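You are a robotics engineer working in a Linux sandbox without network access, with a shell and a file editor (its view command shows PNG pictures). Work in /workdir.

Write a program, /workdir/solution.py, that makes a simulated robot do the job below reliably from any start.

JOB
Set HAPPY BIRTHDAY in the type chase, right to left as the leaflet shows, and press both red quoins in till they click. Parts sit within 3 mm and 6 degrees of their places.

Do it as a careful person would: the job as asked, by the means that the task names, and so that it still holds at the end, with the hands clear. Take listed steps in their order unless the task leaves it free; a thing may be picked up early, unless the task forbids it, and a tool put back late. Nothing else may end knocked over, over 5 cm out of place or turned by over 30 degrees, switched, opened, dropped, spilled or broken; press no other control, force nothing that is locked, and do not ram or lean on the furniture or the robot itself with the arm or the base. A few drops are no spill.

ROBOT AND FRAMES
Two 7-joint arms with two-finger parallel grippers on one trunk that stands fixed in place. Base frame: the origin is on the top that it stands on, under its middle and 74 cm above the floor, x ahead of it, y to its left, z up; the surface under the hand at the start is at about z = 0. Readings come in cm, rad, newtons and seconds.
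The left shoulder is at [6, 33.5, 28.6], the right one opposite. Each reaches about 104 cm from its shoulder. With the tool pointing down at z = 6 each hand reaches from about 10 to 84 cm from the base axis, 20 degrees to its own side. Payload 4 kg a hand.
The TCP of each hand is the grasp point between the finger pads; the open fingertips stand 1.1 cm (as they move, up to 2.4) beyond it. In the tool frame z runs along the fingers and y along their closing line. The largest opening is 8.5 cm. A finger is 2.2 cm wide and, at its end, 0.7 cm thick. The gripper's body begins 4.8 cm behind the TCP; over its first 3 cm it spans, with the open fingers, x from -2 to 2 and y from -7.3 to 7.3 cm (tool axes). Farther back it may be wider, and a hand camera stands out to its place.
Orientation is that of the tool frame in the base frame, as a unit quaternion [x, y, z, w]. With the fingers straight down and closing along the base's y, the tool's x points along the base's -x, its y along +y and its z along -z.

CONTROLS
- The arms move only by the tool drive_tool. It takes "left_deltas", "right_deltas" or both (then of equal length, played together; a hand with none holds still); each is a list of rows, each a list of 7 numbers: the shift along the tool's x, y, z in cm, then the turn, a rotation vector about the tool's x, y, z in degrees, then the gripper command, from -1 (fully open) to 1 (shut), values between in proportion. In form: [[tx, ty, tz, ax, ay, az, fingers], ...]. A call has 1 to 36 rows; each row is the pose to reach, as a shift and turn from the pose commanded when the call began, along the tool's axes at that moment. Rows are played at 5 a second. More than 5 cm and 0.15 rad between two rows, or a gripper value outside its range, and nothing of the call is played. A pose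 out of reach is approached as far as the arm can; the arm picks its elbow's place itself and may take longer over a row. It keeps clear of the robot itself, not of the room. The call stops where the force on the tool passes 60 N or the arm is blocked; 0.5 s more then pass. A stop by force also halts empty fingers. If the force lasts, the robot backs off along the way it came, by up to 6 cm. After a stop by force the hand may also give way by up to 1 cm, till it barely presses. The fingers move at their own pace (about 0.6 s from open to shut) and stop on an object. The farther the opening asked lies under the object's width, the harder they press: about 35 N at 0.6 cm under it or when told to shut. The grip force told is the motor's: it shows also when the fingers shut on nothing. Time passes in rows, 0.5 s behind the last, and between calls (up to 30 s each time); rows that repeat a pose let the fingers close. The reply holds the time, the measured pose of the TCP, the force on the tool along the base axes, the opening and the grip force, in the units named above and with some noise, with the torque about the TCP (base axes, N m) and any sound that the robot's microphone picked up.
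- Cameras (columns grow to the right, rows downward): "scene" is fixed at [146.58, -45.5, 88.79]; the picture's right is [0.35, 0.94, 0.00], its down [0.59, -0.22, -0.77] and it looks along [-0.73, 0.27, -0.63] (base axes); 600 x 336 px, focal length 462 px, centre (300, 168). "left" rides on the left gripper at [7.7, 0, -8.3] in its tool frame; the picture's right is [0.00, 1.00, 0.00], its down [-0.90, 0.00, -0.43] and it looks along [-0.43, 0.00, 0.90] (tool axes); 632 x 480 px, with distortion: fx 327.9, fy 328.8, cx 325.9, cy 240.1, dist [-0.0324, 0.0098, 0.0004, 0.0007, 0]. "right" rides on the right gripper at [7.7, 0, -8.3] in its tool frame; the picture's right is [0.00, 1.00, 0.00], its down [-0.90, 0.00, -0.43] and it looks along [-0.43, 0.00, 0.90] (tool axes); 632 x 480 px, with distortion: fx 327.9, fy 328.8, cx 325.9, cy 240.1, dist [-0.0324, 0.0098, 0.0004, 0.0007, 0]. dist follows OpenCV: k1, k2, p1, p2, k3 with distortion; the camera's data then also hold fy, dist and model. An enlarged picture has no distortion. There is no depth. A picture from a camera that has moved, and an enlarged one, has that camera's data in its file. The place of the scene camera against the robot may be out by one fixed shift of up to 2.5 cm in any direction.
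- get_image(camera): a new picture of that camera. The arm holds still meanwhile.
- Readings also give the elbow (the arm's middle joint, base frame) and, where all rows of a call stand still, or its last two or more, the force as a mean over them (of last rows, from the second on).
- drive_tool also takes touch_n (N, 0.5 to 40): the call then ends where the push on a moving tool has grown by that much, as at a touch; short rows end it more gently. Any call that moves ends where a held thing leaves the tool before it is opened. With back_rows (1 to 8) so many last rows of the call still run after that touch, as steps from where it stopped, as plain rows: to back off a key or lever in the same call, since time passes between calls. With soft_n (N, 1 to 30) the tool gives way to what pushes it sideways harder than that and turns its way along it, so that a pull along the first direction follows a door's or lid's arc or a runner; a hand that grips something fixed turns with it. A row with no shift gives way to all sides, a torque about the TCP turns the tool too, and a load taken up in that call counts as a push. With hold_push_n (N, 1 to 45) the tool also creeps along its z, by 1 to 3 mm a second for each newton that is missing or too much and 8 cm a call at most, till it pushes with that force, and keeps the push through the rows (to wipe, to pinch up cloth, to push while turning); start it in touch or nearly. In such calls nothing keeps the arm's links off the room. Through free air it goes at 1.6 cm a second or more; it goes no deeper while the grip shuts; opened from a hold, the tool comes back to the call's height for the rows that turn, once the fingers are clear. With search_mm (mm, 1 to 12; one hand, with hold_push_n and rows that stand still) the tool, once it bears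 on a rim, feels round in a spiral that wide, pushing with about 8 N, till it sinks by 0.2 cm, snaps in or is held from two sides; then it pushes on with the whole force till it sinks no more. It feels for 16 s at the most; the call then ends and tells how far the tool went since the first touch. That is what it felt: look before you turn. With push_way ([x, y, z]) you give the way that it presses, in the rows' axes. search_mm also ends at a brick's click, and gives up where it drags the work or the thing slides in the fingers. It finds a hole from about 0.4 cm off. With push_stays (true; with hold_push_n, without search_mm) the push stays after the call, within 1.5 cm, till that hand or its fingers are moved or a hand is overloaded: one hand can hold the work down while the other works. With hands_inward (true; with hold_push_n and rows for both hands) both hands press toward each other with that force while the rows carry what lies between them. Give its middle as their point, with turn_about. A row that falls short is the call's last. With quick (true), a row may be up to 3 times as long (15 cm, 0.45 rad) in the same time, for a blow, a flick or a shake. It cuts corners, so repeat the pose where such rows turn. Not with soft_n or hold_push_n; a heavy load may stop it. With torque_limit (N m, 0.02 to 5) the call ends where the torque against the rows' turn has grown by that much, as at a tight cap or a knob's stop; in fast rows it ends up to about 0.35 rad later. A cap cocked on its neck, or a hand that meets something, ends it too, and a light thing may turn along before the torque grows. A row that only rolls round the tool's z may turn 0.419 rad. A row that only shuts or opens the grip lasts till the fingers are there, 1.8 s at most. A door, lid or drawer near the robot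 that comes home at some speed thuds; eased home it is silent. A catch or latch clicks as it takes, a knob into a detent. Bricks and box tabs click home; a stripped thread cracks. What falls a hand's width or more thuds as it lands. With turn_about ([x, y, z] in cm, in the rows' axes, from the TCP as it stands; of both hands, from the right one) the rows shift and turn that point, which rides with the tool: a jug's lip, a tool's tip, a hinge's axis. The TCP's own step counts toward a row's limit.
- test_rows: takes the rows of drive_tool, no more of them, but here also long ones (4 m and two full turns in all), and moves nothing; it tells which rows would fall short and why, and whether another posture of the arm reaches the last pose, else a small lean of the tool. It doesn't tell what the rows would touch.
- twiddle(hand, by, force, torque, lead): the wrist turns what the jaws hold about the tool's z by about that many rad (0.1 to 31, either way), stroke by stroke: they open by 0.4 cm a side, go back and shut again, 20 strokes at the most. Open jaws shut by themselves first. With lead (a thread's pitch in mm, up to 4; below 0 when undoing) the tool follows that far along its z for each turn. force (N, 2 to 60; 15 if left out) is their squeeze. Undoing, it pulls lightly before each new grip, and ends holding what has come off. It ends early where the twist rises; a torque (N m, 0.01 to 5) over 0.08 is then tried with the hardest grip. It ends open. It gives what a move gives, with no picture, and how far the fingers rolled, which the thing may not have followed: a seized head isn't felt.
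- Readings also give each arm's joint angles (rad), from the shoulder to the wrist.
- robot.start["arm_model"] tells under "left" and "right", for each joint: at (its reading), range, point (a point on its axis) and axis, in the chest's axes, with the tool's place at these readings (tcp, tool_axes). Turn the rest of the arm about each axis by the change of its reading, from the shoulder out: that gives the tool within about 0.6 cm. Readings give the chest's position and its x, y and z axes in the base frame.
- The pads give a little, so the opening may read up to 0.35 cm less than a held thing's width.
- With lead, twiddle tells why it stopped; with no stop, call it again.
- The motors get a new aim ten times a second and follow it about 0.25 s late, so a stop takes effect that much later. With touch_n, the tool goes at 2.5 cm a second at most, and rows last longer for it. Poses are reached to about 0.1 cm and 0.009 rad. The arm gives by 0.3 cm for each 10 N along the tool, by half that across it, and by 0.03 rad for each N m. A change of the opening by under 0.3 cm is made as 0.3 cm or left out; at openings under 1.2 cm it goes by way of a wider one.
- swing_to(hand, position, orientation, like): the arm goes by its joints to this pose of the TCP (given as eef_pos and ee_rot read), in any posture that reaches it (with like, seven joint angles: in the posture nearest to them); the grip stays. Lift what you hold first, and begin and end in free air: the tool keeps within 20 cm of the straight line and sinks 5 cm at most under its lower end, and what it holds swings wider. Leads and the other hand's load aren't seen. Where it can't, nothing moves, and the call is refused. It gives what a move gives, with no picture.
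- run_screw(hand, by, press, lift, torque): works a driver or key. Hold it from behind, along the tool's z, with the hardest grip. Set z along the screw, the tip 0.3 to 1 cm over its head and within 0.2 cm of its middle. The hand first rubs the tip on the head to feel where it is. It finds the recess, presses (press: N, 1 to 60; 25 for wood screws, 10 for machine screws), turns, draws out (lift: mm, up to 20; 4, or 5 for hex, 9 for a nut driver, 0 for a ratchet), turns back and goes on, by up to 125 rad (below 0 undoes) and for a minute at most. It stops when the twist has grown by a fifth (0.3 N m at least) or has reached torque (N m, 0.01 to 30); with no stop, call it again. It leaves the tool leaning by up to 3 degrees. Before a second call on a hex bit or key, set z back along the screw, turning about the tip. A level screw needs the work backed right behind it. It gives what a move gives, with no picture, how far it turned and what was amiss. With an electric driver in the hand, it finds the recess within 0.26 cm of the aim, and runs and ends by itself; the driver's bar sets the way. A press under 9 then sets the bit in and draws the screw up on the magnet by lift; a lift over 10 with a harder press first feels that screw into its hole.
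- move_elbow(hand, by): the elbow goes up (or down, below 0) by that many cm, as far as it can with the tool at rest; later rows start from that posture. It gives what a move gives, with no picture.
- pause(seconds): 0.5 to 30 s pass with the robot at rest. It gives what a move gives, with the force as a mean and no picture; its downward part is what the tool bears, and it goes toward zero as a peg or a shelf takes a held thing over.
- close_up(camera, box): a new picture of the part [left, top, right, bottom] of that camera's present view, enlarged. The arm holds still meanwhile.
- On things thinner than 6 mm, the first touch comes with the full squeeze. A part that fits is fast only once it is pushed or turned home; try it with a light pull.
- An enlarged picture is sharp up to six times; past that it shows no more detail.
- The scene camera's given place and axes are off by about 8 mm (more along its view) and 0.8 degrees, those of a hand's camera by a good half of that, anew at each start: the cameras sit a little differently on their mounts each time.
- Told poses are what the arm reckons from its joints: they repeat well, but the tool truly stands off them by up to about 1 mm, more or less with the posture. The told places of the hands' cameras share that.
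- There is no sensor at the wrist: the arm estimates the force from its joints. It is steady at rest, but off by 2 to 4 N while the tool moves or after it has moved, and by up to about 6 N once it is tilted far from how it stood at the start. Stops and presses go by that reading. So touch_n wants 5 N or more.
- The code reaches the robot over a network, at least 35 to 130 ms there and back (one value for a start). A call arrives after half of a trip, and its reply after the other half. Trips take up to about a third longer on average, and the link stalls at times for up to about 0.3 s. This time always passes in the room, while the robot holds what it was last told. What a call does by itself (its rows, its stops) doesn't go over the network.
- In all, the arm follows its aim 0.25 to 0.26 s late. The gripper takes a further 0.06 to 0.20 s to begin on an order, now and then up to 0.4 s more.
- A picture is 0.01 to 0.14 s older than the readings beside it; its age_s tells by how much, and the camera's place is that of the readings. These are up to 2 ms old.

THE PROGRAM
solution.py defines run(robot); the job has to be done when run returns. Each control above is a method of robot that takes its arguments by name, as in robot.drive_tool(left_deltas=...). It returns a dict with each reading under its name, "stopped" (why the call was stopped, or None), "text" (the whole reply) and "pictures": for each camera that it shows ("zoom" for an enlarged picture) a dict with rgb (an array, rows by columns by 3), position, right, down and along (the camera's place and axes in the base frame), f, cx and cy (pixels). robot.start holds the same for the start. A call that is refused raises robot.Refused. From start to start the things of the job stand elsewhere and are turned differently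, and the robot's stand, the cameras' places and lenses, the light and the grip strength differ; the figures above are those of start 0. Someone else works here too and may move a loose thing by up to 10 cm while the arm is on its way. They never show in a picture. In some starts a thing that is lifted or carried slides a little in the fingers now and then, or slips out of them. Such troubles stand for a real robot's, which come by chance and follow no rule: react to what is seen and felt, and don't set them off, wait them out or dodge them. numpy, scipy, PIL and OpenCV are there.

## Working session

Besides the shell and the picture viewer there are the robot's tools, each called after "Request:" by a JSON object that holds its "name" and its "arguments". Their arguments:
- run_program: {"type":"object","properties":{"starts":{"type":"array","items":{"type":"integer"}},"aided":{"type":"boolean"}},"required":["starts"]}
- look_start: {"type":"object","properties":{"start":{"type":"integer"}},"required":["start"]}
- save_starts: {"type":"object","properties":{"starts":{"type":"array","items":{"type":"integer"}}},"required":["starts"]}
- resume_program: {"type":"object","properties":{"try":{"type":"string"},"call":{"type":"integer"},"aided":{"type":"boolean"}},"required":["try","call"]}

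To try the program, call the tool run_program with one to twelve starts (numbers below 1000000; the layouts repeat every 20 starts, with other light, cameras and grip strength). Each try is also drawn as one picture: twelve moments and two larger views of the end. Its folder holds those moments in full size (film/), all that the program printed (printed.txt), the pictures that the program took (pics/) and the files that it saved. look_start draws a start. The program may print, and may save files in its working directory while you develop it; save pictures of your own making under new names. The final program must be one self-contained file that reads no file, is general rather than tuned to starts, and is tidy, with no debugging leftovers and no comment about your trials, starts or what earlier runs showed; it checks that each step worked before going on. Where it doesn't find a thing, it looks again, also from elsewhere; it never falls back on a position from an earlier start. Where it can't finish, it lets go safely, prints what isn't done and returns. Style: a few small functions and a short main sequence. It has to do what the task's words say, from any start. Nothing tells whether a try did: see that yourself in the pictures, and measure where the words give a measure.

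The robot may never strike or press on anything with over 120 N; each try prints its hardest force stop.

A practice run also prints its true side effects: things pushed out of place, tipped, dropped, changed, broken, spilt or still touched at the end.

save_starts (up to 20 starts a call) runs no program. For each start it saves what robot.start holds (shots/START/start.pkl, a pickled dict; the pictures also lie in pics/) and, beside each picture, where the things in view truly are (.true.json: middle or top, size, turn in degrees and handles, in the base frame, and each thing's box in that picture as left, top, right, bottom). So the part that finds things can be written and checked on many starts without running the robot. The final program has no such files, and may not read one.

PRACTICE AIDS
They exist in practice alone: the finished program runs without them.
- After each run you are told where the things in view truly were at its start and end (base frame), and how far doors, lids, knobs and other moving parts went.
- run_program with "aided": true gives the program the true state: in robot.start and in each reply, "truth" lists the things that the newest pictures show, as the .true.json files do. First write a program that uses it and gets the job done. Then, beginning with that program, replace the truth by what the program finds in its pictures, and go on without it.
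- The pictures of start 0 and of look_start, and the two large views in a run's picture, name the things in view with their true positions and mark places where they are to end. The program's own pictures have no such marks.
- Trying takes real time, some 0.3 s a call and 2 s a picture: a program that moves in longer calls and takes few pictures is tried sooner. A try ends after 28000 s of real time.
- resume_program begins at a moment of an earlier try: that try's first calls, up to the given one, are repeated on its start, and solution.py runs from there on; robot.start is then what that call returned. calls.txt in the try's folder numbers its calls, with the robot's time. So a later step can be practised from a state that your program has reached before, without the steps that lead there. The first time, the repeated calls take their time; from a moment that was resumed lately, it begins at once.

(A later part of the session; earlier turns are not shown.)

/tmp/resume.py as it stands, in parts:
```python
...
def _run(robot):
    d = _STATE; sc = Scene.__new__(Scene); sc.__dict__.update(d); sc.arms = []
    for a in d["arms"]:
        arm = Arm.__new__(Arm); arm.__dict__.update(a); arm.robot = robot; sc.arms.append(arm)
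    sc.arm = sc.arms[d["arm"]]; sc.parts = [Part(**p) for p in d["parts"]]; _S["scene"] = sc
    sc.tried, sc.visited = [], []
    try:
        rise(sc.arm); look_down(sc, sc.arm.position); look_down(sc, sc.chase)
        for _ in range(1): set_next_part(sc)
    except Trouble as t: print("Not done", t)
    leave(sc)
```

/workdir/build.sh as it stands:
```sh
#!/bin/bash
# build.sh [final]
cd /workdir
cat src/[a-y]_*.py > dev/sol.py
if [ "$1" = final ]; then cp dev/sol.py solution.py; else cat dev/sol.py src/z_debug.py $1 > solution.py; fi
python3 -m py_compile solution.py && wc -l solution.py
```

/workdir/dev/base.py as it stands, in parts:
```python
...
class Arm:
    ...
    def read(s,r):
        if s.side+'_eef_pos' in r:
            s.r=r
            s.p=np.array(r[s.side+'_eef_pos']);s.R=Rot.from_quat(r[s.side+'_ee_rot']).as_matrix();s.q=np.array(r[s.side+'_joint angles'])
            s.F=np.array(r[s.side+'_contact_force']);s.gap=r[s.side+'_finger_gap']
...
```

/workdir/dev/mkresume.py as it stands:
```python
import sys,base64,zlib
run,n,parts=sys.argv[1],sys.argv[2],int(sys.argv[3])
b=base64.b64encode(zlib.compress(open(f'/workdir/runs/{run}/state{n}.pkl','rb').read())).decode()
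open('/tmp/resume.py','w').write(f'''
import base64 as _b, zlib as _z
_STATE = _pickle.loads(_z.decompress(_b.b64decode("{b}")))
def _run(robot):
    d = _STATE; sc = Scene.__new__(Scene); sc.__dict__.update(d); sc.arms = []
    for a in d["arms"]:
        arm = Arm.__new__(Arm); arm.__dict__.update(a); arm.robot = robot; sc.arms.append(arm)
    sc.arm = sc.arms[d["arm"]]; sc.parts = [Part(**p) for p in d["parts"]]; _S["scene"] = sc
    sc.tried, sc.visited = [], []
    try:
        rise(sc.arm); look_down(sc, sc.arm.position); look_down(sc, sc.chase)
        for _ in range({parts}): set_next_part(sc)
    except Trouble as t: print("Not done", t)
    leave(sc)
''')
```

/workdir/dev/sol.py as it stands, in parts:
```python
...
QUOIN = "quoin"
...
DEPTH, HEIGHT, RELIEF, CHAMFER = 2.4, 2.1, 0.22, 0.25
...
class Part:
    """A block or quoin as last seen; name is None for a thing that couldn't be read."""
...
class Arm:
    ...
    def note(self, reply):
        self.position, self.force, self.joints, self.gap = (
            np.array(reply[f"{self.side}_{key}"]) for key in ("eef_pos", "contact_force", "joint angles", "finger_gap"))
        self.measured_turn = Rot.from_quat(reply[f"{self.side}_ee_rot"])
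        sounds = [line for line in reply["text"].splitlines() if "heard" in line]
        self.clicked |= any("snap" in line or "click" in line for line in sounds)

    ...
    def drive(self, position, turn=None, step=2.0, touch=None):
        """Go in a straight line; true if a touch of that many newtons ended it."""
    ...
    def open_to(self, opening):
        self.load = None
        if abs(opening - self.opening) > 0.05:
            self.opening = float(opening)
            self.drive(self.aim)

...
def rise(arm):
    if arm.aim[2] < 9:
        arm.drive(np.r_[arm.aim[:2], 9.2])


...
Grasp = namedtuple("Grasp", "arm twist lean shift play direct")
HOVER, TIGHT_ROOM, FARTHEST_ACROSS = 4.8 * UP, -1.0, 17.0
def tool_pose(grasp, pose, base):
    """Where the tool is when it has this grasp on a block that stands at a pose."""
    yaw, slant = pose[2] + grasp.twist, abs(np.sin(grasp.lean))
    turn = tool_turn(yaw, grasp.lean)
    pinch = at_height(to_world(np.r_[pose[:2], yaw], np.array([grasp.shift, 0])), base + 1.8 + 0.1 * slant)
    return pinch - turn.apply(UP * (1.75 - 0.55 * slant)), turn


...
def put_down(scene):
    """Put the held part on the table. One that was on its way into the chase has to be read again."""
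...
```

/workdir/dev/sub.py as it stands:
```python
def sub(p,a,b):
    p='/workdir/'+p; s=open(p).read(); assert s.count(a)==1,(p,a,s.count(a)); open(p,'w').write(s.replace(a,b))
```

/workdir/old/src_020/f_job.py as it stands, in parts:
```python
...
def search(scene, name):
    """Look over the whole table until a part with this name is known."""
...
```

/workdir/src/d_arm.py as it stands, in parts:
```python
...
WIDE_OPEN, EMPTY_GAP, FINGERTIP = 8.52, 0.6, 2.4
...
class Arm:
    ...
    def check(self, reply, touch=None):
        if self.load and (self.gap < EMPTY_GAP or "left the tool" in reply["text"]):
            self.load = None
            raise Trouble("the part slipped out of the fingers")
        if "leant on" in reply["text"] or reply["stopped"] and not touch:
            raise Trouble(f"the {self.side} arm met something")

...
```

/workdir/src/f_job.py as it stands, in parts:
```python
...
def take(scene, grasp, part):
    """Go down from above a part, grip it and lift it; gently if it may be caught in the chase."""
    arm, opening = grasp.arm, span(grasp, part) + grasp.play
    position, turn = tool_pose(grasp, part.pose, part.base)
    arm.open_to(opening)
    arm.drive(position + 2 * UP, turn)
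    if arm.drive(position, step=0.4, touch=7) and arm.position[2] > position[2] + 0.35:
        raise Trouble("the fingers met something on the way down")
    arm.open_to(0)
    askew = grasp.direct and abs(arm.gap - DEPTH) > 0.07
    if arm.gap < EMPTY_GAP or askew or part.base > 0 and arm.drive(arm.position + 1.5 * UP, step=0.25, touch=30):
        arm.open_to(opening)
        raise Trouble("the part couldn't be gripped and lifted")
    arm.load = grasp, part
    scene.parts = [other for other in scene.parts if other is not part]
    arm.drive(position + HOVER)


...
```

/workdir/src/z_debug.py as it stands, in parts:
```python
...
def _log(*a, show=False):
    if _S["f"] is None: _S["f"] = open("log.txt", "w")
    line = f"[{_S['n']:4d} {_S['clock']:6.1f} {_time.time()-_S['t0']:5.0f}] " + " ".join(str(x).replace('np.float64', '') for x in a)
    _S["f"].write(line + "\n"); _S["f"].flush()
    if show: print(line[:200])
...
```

View /workdir/runs/036_start1072/film.png

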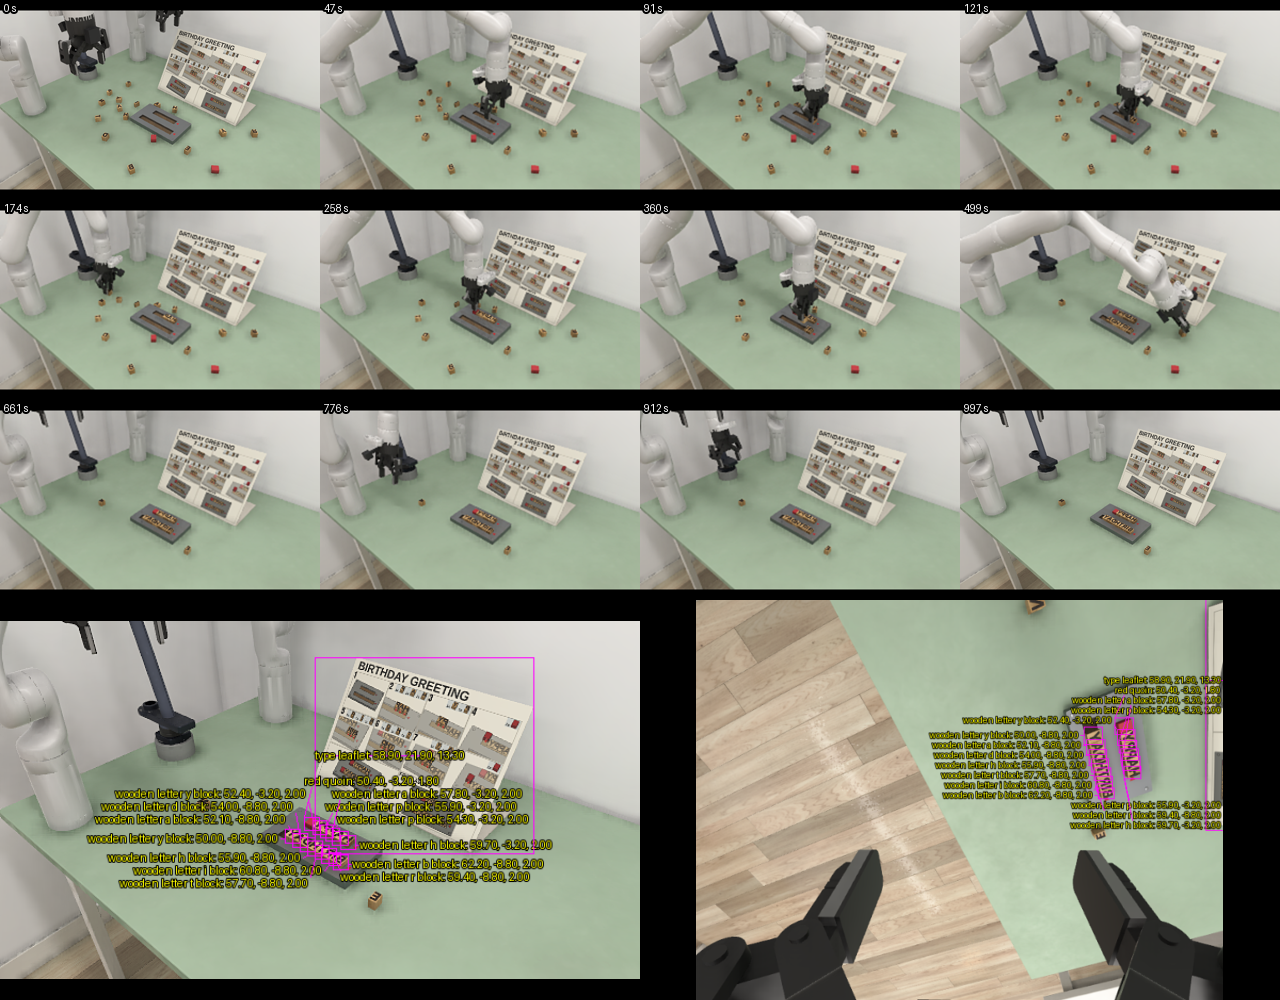

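```bash
cd /workdir && cat > dev/slips.py <<'E'
import glob,re,numpy as np,sys
for f in sorted(glob.glob("runs/0[1-9][0-9]_*/log.txt")):
    if int(f[5:8])<int(sys.argv[1]): continue
    L=open(f).read().split("\n")
    for i,l in enumerate(L):
        if "TROUBLE the part slipped" in l and "purpose" not in l:
            ctx=[m for m in L[:i] if "] > " in m and "aim_camera" not in m][-1][20:60]
            g=[m for m in L[:i] if "> take " in m]
            g=re.search(r"G\(.*?\) \w+",g[-1]).group(0) if g else ""
            kind=[m for m in L[i-2:i] if "TEXT" in m]
            tr=[m for m in L[i:i+4] if "TRUTH" in m]
            print(f[5:18], ctx.strip()[:10].ljust(10), (kind[0].split("TEXT")[1].split()[0] if kind else "?").ljust(10), g, l.split("fingers")[1], tr[0].split("TRUTH")[1][:200] if tr else "")
E
python3 dev/slips.py 19; cat dev/drop.py
```

```text
019_start0/lo > set_part swing_to     [54.18 -5.12  9.07]  [('p block', [55.9, -3.2, 2.0], 0.0, 0), ('p block', [54.3, -3.2, 2.0], 0.0, 0), ('a block', [57.8, -3.2, 2.0], 0.0, 0), ('y block', [52.4, -3.2, 2.0], 0.0, 0), ('red quoin', [56.2, -6.4, 2.8], 178.0
019_start0/lo > set_part swing_to     [57.08 -9.03  9.19]  [('i block', [60.8, -8.8, 2.0], 0.0, 0), ('r block', [59.4, -8.8, 2.0], -1.0, 0), ('t block', [57.6, -8.9, 2.4], 1.0, 58), ('red quoin', [56.3, -6.0, 2.8], -160.0, 0)]
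019_start13/l > set_part swing_to     [ 36.84 -19.81   8.5 ]  [('r block', [38.4, -20.2, 1.2], -23.0, 0)]
019_start14/l > set_part swing_to     [ 54.6  -17.54   8.66]  [('t block', [56.3, -13.5, 1.2], -72.0, 180)]
019_start8/lo > set_part swing_to     [64.5   3.27  8.42]  [('h block', [64.2, 3.7, 1.2], 83.0, 0)]
020_start15/l > set_part swing_to     [29.94 12.22  8.55]  [('a block', [27.4, 12.6, 1.2], -4.0, 0)]
020_start15/l > set_part swing_to     [ 61.55 -13.95   8.55]  [('p block', [59.9, -14.4, 1.2], -174.0, 0)]
020_start15/l > put_down drive_tool   [43.86  5.93  7.7 ]  [('y block', [43.6, 5.4, 1.2], -128.0, 90)]
020_start15/l > put_down swing_to     [38.19  4.03  8.2 ]  [('y block', [44.0, 6.0, 1.2], -135.0, 90), ('red quoin', [38.1, 7.4, 1.2], 17.0, 90)]
020_start15/l > inspect  drive_tool   [44.11  5.9   7.65]  [('y block', [44.3, 5.7, 1.2], -134.0, 90), ('red quoin', [37.8, 7.9, 1.2], 15.0, 90)]
020_start15/l > put_down drive_tool   [43.86  7.89  7.64]  [('y block', [43.9, 7.9, 1.2], -138.0, 90), ('red quoin', [38.0, 6.0, 1.2], 14.0, 90)]
020_start15/l > approach drive_tool   [38.2   4.38  8.2 ]  [('y block', [44.0, 7.9, 1.2], -135.0, 90), ('red quoin', [38.2, 4.2, 1.2], 12.0, 90)]
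020_start19/l > put_down swing_to     [57.97 -9.99  8.38]  [('h block', [57.5, -7.8, 0.9], 2.0, 90)]
020_start19/l > put_down drive_tool   [51.98 -7.97  6.59]  [('p block', [56.6, -7.2, 1.2], 169.0, 0), ('h block', [58.1, -9.9, 0.9], 0.0, 90)]
020_start19/l > put_down drive_tool   [50.   -6.01  4.23]  [('h block', [50.2, -5.8, 0.9], 2.0, 90)]
020_start7/lo > set_part swing_to     [59.48 -3.51  9.13]  [('h block', [57.7, -3.2, 2.6], 27.0, 72)]
020_start7/lo > put_down swing_to     [ 55.98 -17.99   7.63]  [('h block', [52.6, -15.9, 0.9], 51.0, 90), ('a block', [56.8, -3.3, 2.4], 0.0, 38)]
020_start7/lo > inspect  drive_tool   [56.63 -3.44  5.73]  [('h block', [52.9, -16.7, 0.9], 62.0, 90), ('h block', [59.7, -3.2, 2.0], 0.0, 0), ('a block', [49.1, -27.0, 1.0], 144.0, 90)]
020_start7/lo > put_down drive_tool   [ 50.06 -26.01   4.47]  [('a block', [51.0, -24.5, 1.0], 135.0, 90)]
021_start7/lo > put_down swing_to   G(right tw180 ln-30 sh-0.67 pl1.2 fetch) None  [ 68.22 -12.53  28.55]  [('red quoin', [76.0, 5.1, 1.0], -141.0, 90), ('e block', [72.3, -11.9, 1.2], 2.0, 0)]
022_start15/l > put_down swing_to   G(right tw0 ln15 sh0.00 pl1.2 fetch) quoin  [ 65.58 -14.33   8.24]  [('red quoin', [69.3, -14.2, 1.0], -27.0, 90)]
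022_start18/l > set_part swing_to   G(right tw0 ln0 sh-0.43 pl1.1 direct) P  [52.42 -7.44  8.87]  [('p block', [54.0, -9.0, 2.1], -92.0, 55)]
022_start18/l > put_down drive_tool G(right tw450 ln-30 sh-0.67 pl1.2 fetch) None  [ 57.   -17.56   5.25]  [('p block', [56.8, -17.7, 0.8], 102.0, 90)]
022_start27/l > take  G( drive_tool G(right tw180 ln-30 sh-0.67 pl1.2 fetch) None  [ 63.28 -18.55   7.55]  [('red quoin', [65.1, -19.1, 1.0], -16.0, 90)]
024_start102/ > set_part swing_to   G(right tw0 ln0 sh-0.33 pl1.1 direct) H  [43.09 -6.98  8.42]  [('h block', [42.5, -6.0, 1.2], -165.0, 0)]
024_start102/ > put_down swing_to   G(left tw270 ln-30 sh-0.67 pl1.2 fetch) None  [34.95 -5.36  7.33]  [('a block', [54.6, -18.1, 1.2], -34.0, 90), ('red quoin', [31.2, -5.4, 1.0], -76.0, 0)]
024_start119/ > set_part swing_to   G(left tw0 ln0 sh-0.33 pl1.1 direct) H  [39.36 -1.3   8.79]  [('h block', [54.6, 17.1, 1.2], 180.0, 90), ('a block', [43.2, -3.2, 1.2], 160.0, 0), ('h block', [35.9, -2.0, 1.2], 152.0, 0), ('red quoin', [38.9, 2.0, 1.0], -154.0, 0)]
024_start119/ > take  G( drive_tool G(left tw0 ln0 sh-0.28 pl1.1 direct) Y  [60.54  9.54  9.14]  [('h block', [54.6, 17.1, 1.2], 180.0, 90), ('y block', [62.7, 9.7, 2.8], -142.0, 90)]
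024_start119/ > put_down swing_to   G(left tw450 ln-30 sh-0.71 pl1.2 fetch) None  [65.88 16.93 25.67]  [('h block', [54.6, 17.1, 1.2], 180.0, 90), ('y block', [62.3, 19.7, 1.0], -67.0, 90), ('red quoin', [58.7, 10.4, 2.8], -1.0, 180)]
024_start119/ > take  G( drive_tool G(left tw180 ln0 sh0.30 pl1.1 direct) D  [60.46 17.5   8.4 ]  [('h block', [54.6, 17.1, 1.2], 180.0, 90), ('y block', [62.3, 19.7, 1.0], -67.0, 90), ('red quoin', [58.7, 10.4, 2.8], -1.0, 180)]
024_start119/ > put_down swing_to   G(left tw450 ln-30 sh-0.72 pl1.2 fetch) None  [62.84 15.99 22.18]  [('a block', [78.4, 2.7, 1.2], 145.0, 180)]
025_start129/ > take  G( drive_tool G(right tw0 ln0 sh-0.25 pl1.1 direct) quoin  [ 63.8  -14.86   8.34]  [('red quoin', [63.8, -15.1, 1.0], -72.0, 0)]
026_start140/ > put_down swing_to   G(right tw90 ln30 sh0.00 pl1.2 fetch) Y  [ 74.74 -10.36   8.75]  [('y block', [76.6, -11.0, 1.0], -95.0, 90), ('e block', [72.3, -11.9, 1.2], 2.0, 0)]
026_start141/ > set_part swing_to   G(left tw0 ln0 sh-0.43 pl1.1 direct) P  [46.31 -4.12  9.88]  [('p block', [38.3, -7.4, 0.8], -122.0, 90)]
026_start159/ > set_part swing_to   G(left tw0 ln0 sh-0.23 pl1.1 direct) A  [64.3  20.95  8.59]  [('a block', [64.5, 21.9, 1.2], 75.0, 0)]
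026_start159/ > set_part swing_to   G(left tw0 ln0 sh-0.25 pl1.1 direct) quoin  [47.04  2.28  8.67]  [('h block', [50.3, 3.2, 2.0], 180.0, 0), ('red quoin', [43.4, -5.8, 1.0], 132.0, 180)]
027_start145/ > put_down swing_to   G(left tw0 ln-30 sh-0.63 pl1.2 fetch) None  [30.4  12.12 20.25]  [('a block', [16.0, -2.8, 1.0], -120.0, 90)]
027_start145/ > set_part swing_to   G(right tw0 ln0 sh-0.28 pl1.1 direct) Y  [20.71  7.93  8.86]  [('y block', [19.3, 9.3, 1.2], -60.0, 0)]
027_start145/ > put_down swing_to   G(right tw180 ln0 sh0.00 pl1.2 fetch) None  [16.93 -0.52  8.37]  [('red quoin', [7.5, -8.1, 1.0], -56.0, 90)]
027_start156/ > put_down swing_to   G(right tw180 ln0 sh0.00 pl1.2 fetch) None  [17.34 -0.61  8.36]  [('h block', [34.4, -15.7, 0.9], 76.0, 90), ('p block', [20.9, -1.4, 0.8], 34.0, 90)]
027_start156/ > put_down swing_to   G(left tw360 ln-30 sh-0.70 pl1.2 fetch) None  [13.8  -1.14  7.43]  [('h block', [15.3, -5.2, 0.9], -25.0, 90), ('p block', [20.9, -1.4, 0.8], 34.0, 90)]
027_start156/ > take  G( drive_tool G(right tw0 ln0 sh-0.43 pl1.1 direct) P  [ 51.06 -28.7    8.36]  [('h block', [17.4, 2.2, 0.9], -24.0, 90), ('p block', [51.2, -29.1, 1.2], -62.0, 0)]
027_start156/ > put_down swing_to   G(right tw270 ln-30 sh-0.69 pl1.2 fetch) None  [ 8.92 -5.47 10.49]  [('h block', [2.8, -27.5, 1.5], -5.0, 114), ('i block', [12.1, -3.1, 0.5], -60.0, 90), ('red quoin', [43.7, -0.8, 1.0], 41.0, 180)]
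027_start156/ > put_down drive_tool G(right tw270 ln-15 sh0.00 pl1.2 fetch) R  [ 37.34 -20.24   6.29]  [('h block', [2.7, -27.9, 1.2], -5.0, 90), ('r block', [40.1, -19.5, 1.2], -81.0, 90)]
027_start156/ > set_part swing_to   G(left tw180 ln0 sh0.41 pl1.1 direct) T  [37.37 18.83  8.35]  [('t block', [36.9, 19.1, 1.2], -164.0, 0)]
036_start1072 > put_down swing_to   G(right tw270 ln42 sh0.00 pl1.2 fetch) quoin  [ 76.8  -24.84  11.08]  [('red quoin', [136.5, -48.3, -73.0], 68.0, 180)]

# ---- practice only: drop parts on purpose
_set_part, _dropped, _P = set_part, set(), 0.45
_S["cap"] = 2400
def set_part(scene, grasp):
    arm = grasp.arm
    if "rng" not in _S: _S["rng"] = np.random.default_rng(int(abs(arm.robot.start["left_eef_pos"][0] * 1000)) + 7)
    rng, key = _S["rng"], tuple(map(len, scene.lines))
    if key in _dropped or (_dropped.add(key) or rng.random() > (0.9 if scene.next_part()[1] in (QUOIN, "I") else _P)): return _set_part(scene, grasp)
    index, name, x = scene.next_part()
    travel(scene, arm, hover_posture(grasp, scene.in_line(index, x), SLOT_FLOOR))
    u = rng.random()
    if u < 0.35: xy = arm.aim[:2] + rng.normal(0, 0.6, 2)
    elif u < 0.7: xy = to_world(scene.chase, rng.uniform(-1, 1, 2) * CHASE_HALF)
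    else: xy = to_world(scene.chase, rng.uniform(-1, 1, 2) * (CHASE_HALF + 4))
    v = rng.normal(0, 0.8, 2) * (u > 0.2)
    turn = arm.turn * Rot.from_rotvec(rng.normal(0, 1, 3) * [0.1, 0.2, 0.25] * (u > 0.2))
    if not arm.can_drive(np.r_[xy - 3 * v, 9.1], turn): return _set_part(scene, grasp)
    arm.drive(np.r_[xy - 3 * v, 9.1], turn)
    s = arm.turn.inv().apply(np.r_[v, 0])
    rows = [[*(s * k).tolist(), 0, 0, 0, 1 if k < 2 else -0.1] for k in range(1, 7)]
    arm.note(arm.robot.drive_tool(**{arm.side + "_deltas": rows}))
    arm.aim, arm.opening, arm.load = arm.position, 4.7, None
    _log("DROP", name, "at", to_local(scene.chase, xy))
    raise Trouble("the part slipped out of the fingers (on purpose)")
```

```bash
cd /workdir && sed -n 383,394p runs/036_start1072/calls.txt; python3 dev/mkresume.py 036_start1072 391 1; python3 - <<'E'
s=open('/tmp/resume.py').read()
i=s.index("    try:\n        rise(sc.arm)")
s=s[:i]+'''
    arm = sc.arm; arm.note(robot.start)
    part = Part(QUOIN, np.array([83.55, -13.26, np.radians(-56.9)]), 0.0, 0.01)
    grasp = Grasp(arm, np.radians(270), np.radians(42), 0.0, 1.2, False)
    arm.aim, arm.turn = tool_pose(grasp, part.pose, 0.0); arm.opening = 3.2; position = arm.aim
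    try:
        arm.open_to(OPENING)
        _log("GRIP", robot.pause(seconds=0.5)["right_gripper_force"], arm.gap, show=True)
        arm.load = grasp, part
        arm.drive(position + HOVER)
        put_down(sc)
    except Trouble as t: print("Not done", t)
    robot.pause(seconds=2)
OPENING = 0
'''
open('/tmp/r1072.py','w').write(s)
E
./build.sh /tmp/r1072.py
```

```text
383 544.0 s test_rows
384 545.0 s drive_tool
385 546.0 s drive_tool
386 547.7 s drive_tool
387 548.9 s drive_tool
388 550.1 s drive_tool
389 554.2 s swing_to
390 556.8 s swing_to
391 558.4 s pause
392 558.5 s get_image
393 562.0 s swing_to
394 563.4 s drive_tool
1446 solution.py
```

Request:
{"name": "resume_program", "arguments": {"try": "036_start1072", "call": 386, "aided": true}}

```text
start 1072: the program ran to its end; ended at 563 s after 6 calls; force stops 0; side effects: type quoin1 on the floor; picture: runs/037_start1072/film.png
truly, at the start (base frame, cm): wooden letter h block middle [54.7, 4.3, 1.2], turned 23.0 degrees; wooden letter a block middle [47.0, 1.6, 1.2], turned -6.0 degrees; wooden letter p block middle [22.6, -4.6, 1.2], turned 14.0 degrees; wooden letter p block middle [24.2, 6.5, 1.2], turned 3.0 degrees; wooden letter y block middle [77.6, 4.0, 1.2], turned -121.0 degrees; wooden letter b block middle [62.7, -30.2, 1.2], turned 67.0 degrees; wooden letter i block middle [39.3, -3.3, 1.2], turned -7.0 degrees; wooden letter r block middle [87.0, 11.2, 1.2], turned -139.0 degrees; wooden letter t block middle [33.9, -20.4, 1.2], turned -35.0 degrees; wooden letter h block middle [41.8, -12.3, 1.2], turned -147.0 degrees; wooden letter d block middle [44.6, -25.6, 1.2], turned 21.0 degrees; wooden letter a block middle [35.5, -10.1, 1.2], turned 58.0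 degrees; wooden letter y block middle [30.7, -5.9, 1.2], turned 124.0 degrees; red quoin middle [59.2, -15.0, 1.0], turned 40.0 degrees; red quoin middle [83.8, -13.2, 1.0], turned 123.0 degrees; type leaflet middle [58.9, 21.9, 13.3], turned -3.0 degrees
truly, at the end (base frame, cm): wooden letter h block middle [55.9, -8.8, 2.0], turned 0.0 degrees; wooden letter a block middle [52.1, -8.8, 2.0], turned 0.0 degrees; wooden letter y block middle [50.1, -8.8, 2.0], turned 0.0 degrees; wooden letter b block middle [62.2, -8.8, 2.0], turned 0.0 degrees; wooden letter i block middle [60.8, -8.8, 2.0], turned 0.0 degrees; wooden letter r block middle [59.4, -8.8, 2.0], turned 0.0 degrees; wooden letter t block middle [57.7, -8.8, 2.0], turned 0.0 degrees; wooden letter h block middle [59.7, -3.2, 2.0], turned 0.0 degrees; wooden letter d block middle [54.0, -8.8, 2.0], turned 0.0 degrees; wooden letter a block middle [57.8, -3.2, 2.0], turned 0.0 degrees; wooden letter y block middle [52.4, -3.2, 2.0], turned 0.0 degrees; red quoin middle [50.4, -3.2, 1.8], turned 0.0 degrees; wooden letter e block middle [72.3, -11.9, 1.2], turned 2.0 degrees; type leaflet middle [58.9, 21.9, 13.3], turned -3.0 degrees
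[   2  552.4   328] GRIP 29.0 2.01
[   5  560.0   335] TROUBLE the part slipped out of the fingers [ 77.92 -25.89  11.69]
Not done the part slipped out of the fingers
[   6  562.6   336] END [6, 8]
```

```bash
cd /workdir && grep -h "TRUTH\|TEXT\|swing" runs/037_start1072/log.txt | cut -c1-200; sed -i 's/^OPENING = 0/OPENING = 1.82/' /tmp/r1072.py && ./build.sh /tmp/r1072.py
```

```text
[   4  557.9   333]     swing r [ 78.58 -25.69  12.18] err [ 0.02 -0.02  0.02] q [ 0.09  0.81 -0.01  1.54 -0.01  0.09  0.38] gap 2.01 F [-1.6  2.   0.8]
[   5  560.0   335]   TEXT swing_to ['stopped (right hand): the held thing left the tool; the commanded pose is now the measured one']
[   5  560.0   335]     swing r [ 77.92 -25.89  11.69] err [0. 0. 0.] q [-0.03  0.81 -0.16  1.56  0.45  0.07 -0.02] gap 0.0 F [-3.9 -0.1 -0.4]
[   6  562.6   336]   TEXT pause ['heard: thud, thud']
1446 solution.py
```

Request:
{"name": "resume_program", "arguments": {"try": "036_start1072", "call": 386, "aided": true}}

```text
start 1072: the program ran to its end; ended at 571 s after 10 calls; force stops 0; side effects: none; picture: runs/038_start1072/film.png
truly, at the start (base frame, cm): wooden letter h block middle [54.7, 4.3, 1.2], turned 23.0 degrees; wooden letter a block middle [47.0, 1.6, 1.2], turned -6.0 degrees; wooden letter p block middle [22.6, -4.6, 1.2], turned 14.0 degrees; wooden letter p block middle [24.2, 6.5, 1.2], turned 3.0 degrees; wooden letter y block middle [77.6, 4.0, 1.2], turned -121.0 degrees; wooden letter b block middle [62.7, -30.2, 1.2], turned 67.0 degrees; wooden letter i block middle [39.3, -3.3, 1.2], turned -7.0 degrees; wooden letter r block middle [87.0, 11.2, 1.2], turned -139.0 degrees; wooden letter t block middle [33.9, -20.4, 1.2], turned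 -35.0 degrees; wooden letter h block middle [41.8, -12.3, 1.2], turned -147.0 degrees; wooden letter d block middle [44.6, -25.6, 1.2], turned 21.0 degrees; wooden letter a block middle [35.5, -10.1, 1.2], turned 58.0 degrees; wooden letter y block middle [30.7, -5.9, 1.2], turned 124.0 degrees; red quoin middle [59.2, -15.0, 1.0], turned 40.0 degrees; red quoin middle [83.8, -13.2, 1.0], turned 123.0 degrees; type leaflet middle [58.9, 21.9, 13.3], turned -3.0 degrees
truly, at the end (base frame, cm): wooden letter h block middle [55.9, -8.8, 2.0], turned 0.0 degrees; wooden letter a block middle [52.1, -8.8, 2.0], turned 0.0 degrees; wooden letter p block middle [54.3, -3.2, 2.0], turned 0.0 degrees; wooden letter p block middle [55.9, -3.2, 2.0], turned 0.0 degrees; wooden letter y block middle [50.1, -8.8, 2.0], turned 0.0 degrees; wooden letter b block middle [62.2, -8.8, 2.0], turned 0.0 degrees; wooden letter i block middle [60.8, -8.8, 2.0], turned 0.0 degrees; wooden letter r block middle [59.4, -8.8, 2.0], turned 0.0 degrees; wooden letter t block middle [57.7, -8.8, 2.0], turned 0.0 degrees; wooden letter h block middle [59.7, -3.2, 2.0], turned 0.0 degrees; wooden letter d block middle [54.0, -8.8, 2.0], turned 0.0 degrees; wooden letter a block middle [57.8, -3.2, 2.0], turned 0.0 degrees; wooden letter y block middle [52.4, -3.2, 2.0], turned 0.0 degrees; red quoin middle [50.4, -3.2, 1.8], turned 0.0 degrees; red quoin middle [69.8, -17.9, 1.0], turned 123.0 degrees; wooden letter e block middle [72.3, -11.9, 1.2], turned 2.0 degrees
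[   2  552.6     2] GRIP 19.0 2.01
[  10  570.7    15] END [6, 8]
```

```bash
cd /workdir && cat runs/038_start1072/log.txt | cut -c1-200
```

```text
[   1  551.5     1]     drive r [ 82.78 -13.76   2.89] at [ 0.01 -0.01 -0.04] F [-2.3  1.4  1.5] gap 2.01  
[   2  552.6     2] GRIP 19.0 2.01
[   3  554.0     3]     drive r [ 82.78 -13.76   7.69] at [ 0.02  0.   -0.03] F [-2.3  1.5  0.6] gap 2.01  
[   3  554.0     3] > put_down 
[   4  558.1     7]     swing r [ 78.59 -25.75  12.18] err [ 0.    0.05 -0.  ] q [ 0.09  0.81 -0.01  1.54  0.    0.09  0.37] gap 2.01 F [-2.6  1.1  1.6]
[   5  562.8    10]     swing r [ 68.73 -18.5    7.69] err [ 0.    0.03 -0.05] q [ 0.07  0.79  0.01  1.83  1.18 -0.36 -0.76] gap 2.01 F [-0.9  1.3  1.2]
[   6  563.6    11]     drive r [ 68.73 -18.5    5.89] at [-0.02  0.1  -0.02] F [-1.7  1.5  0.7] gap 2.01  
[   7  565.8    13]     drive r [ 68.73 -18.5    2.79] at [0.01 0.02 0.09] F [-3.   0.7  3.1] gap 2.01  t6
[   8  566.9    14]     drive r [ 68.73 -18.5    2.79] at [ 0.01  0.01 -0.03] F [-1.4  0.8  1.3] gap 3.4  
[   9  568.1    14]     drive r [ 68.73 -18.5    7.69] at [ 0.01 -0.01  0.04] F [-1.9  0.7  0.2] gap 3.4  
[  10  570.7    15] END [6, 8]
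```

```bash
cd /workdir; python3 - <<'E'
exec(open('dev/sub.py').read())
sub('src/f_job.py','''    arm.open_to(0)
    askew = grasp.direct and abs(arm.gap - DEPTH) > 0.07
    if arm.gap < EMPTY_GAP or askew or part.base''','''    arm.open_to(0)
    empty = arm.gap < EMPTY_GAP
    arm.open_to(max(arm.gap - 0.2, 0))
    askew = grasp.direct and abs(arm.gap - DEPTH) > 0.07
    if empty or askew or part.base''')
sub('src/d_arm.py','self.gap < EMPTY_GAP or','self.gap < self.opening + 0.08 or')
E
./build.sh
```

```text
1425 solution.py
```

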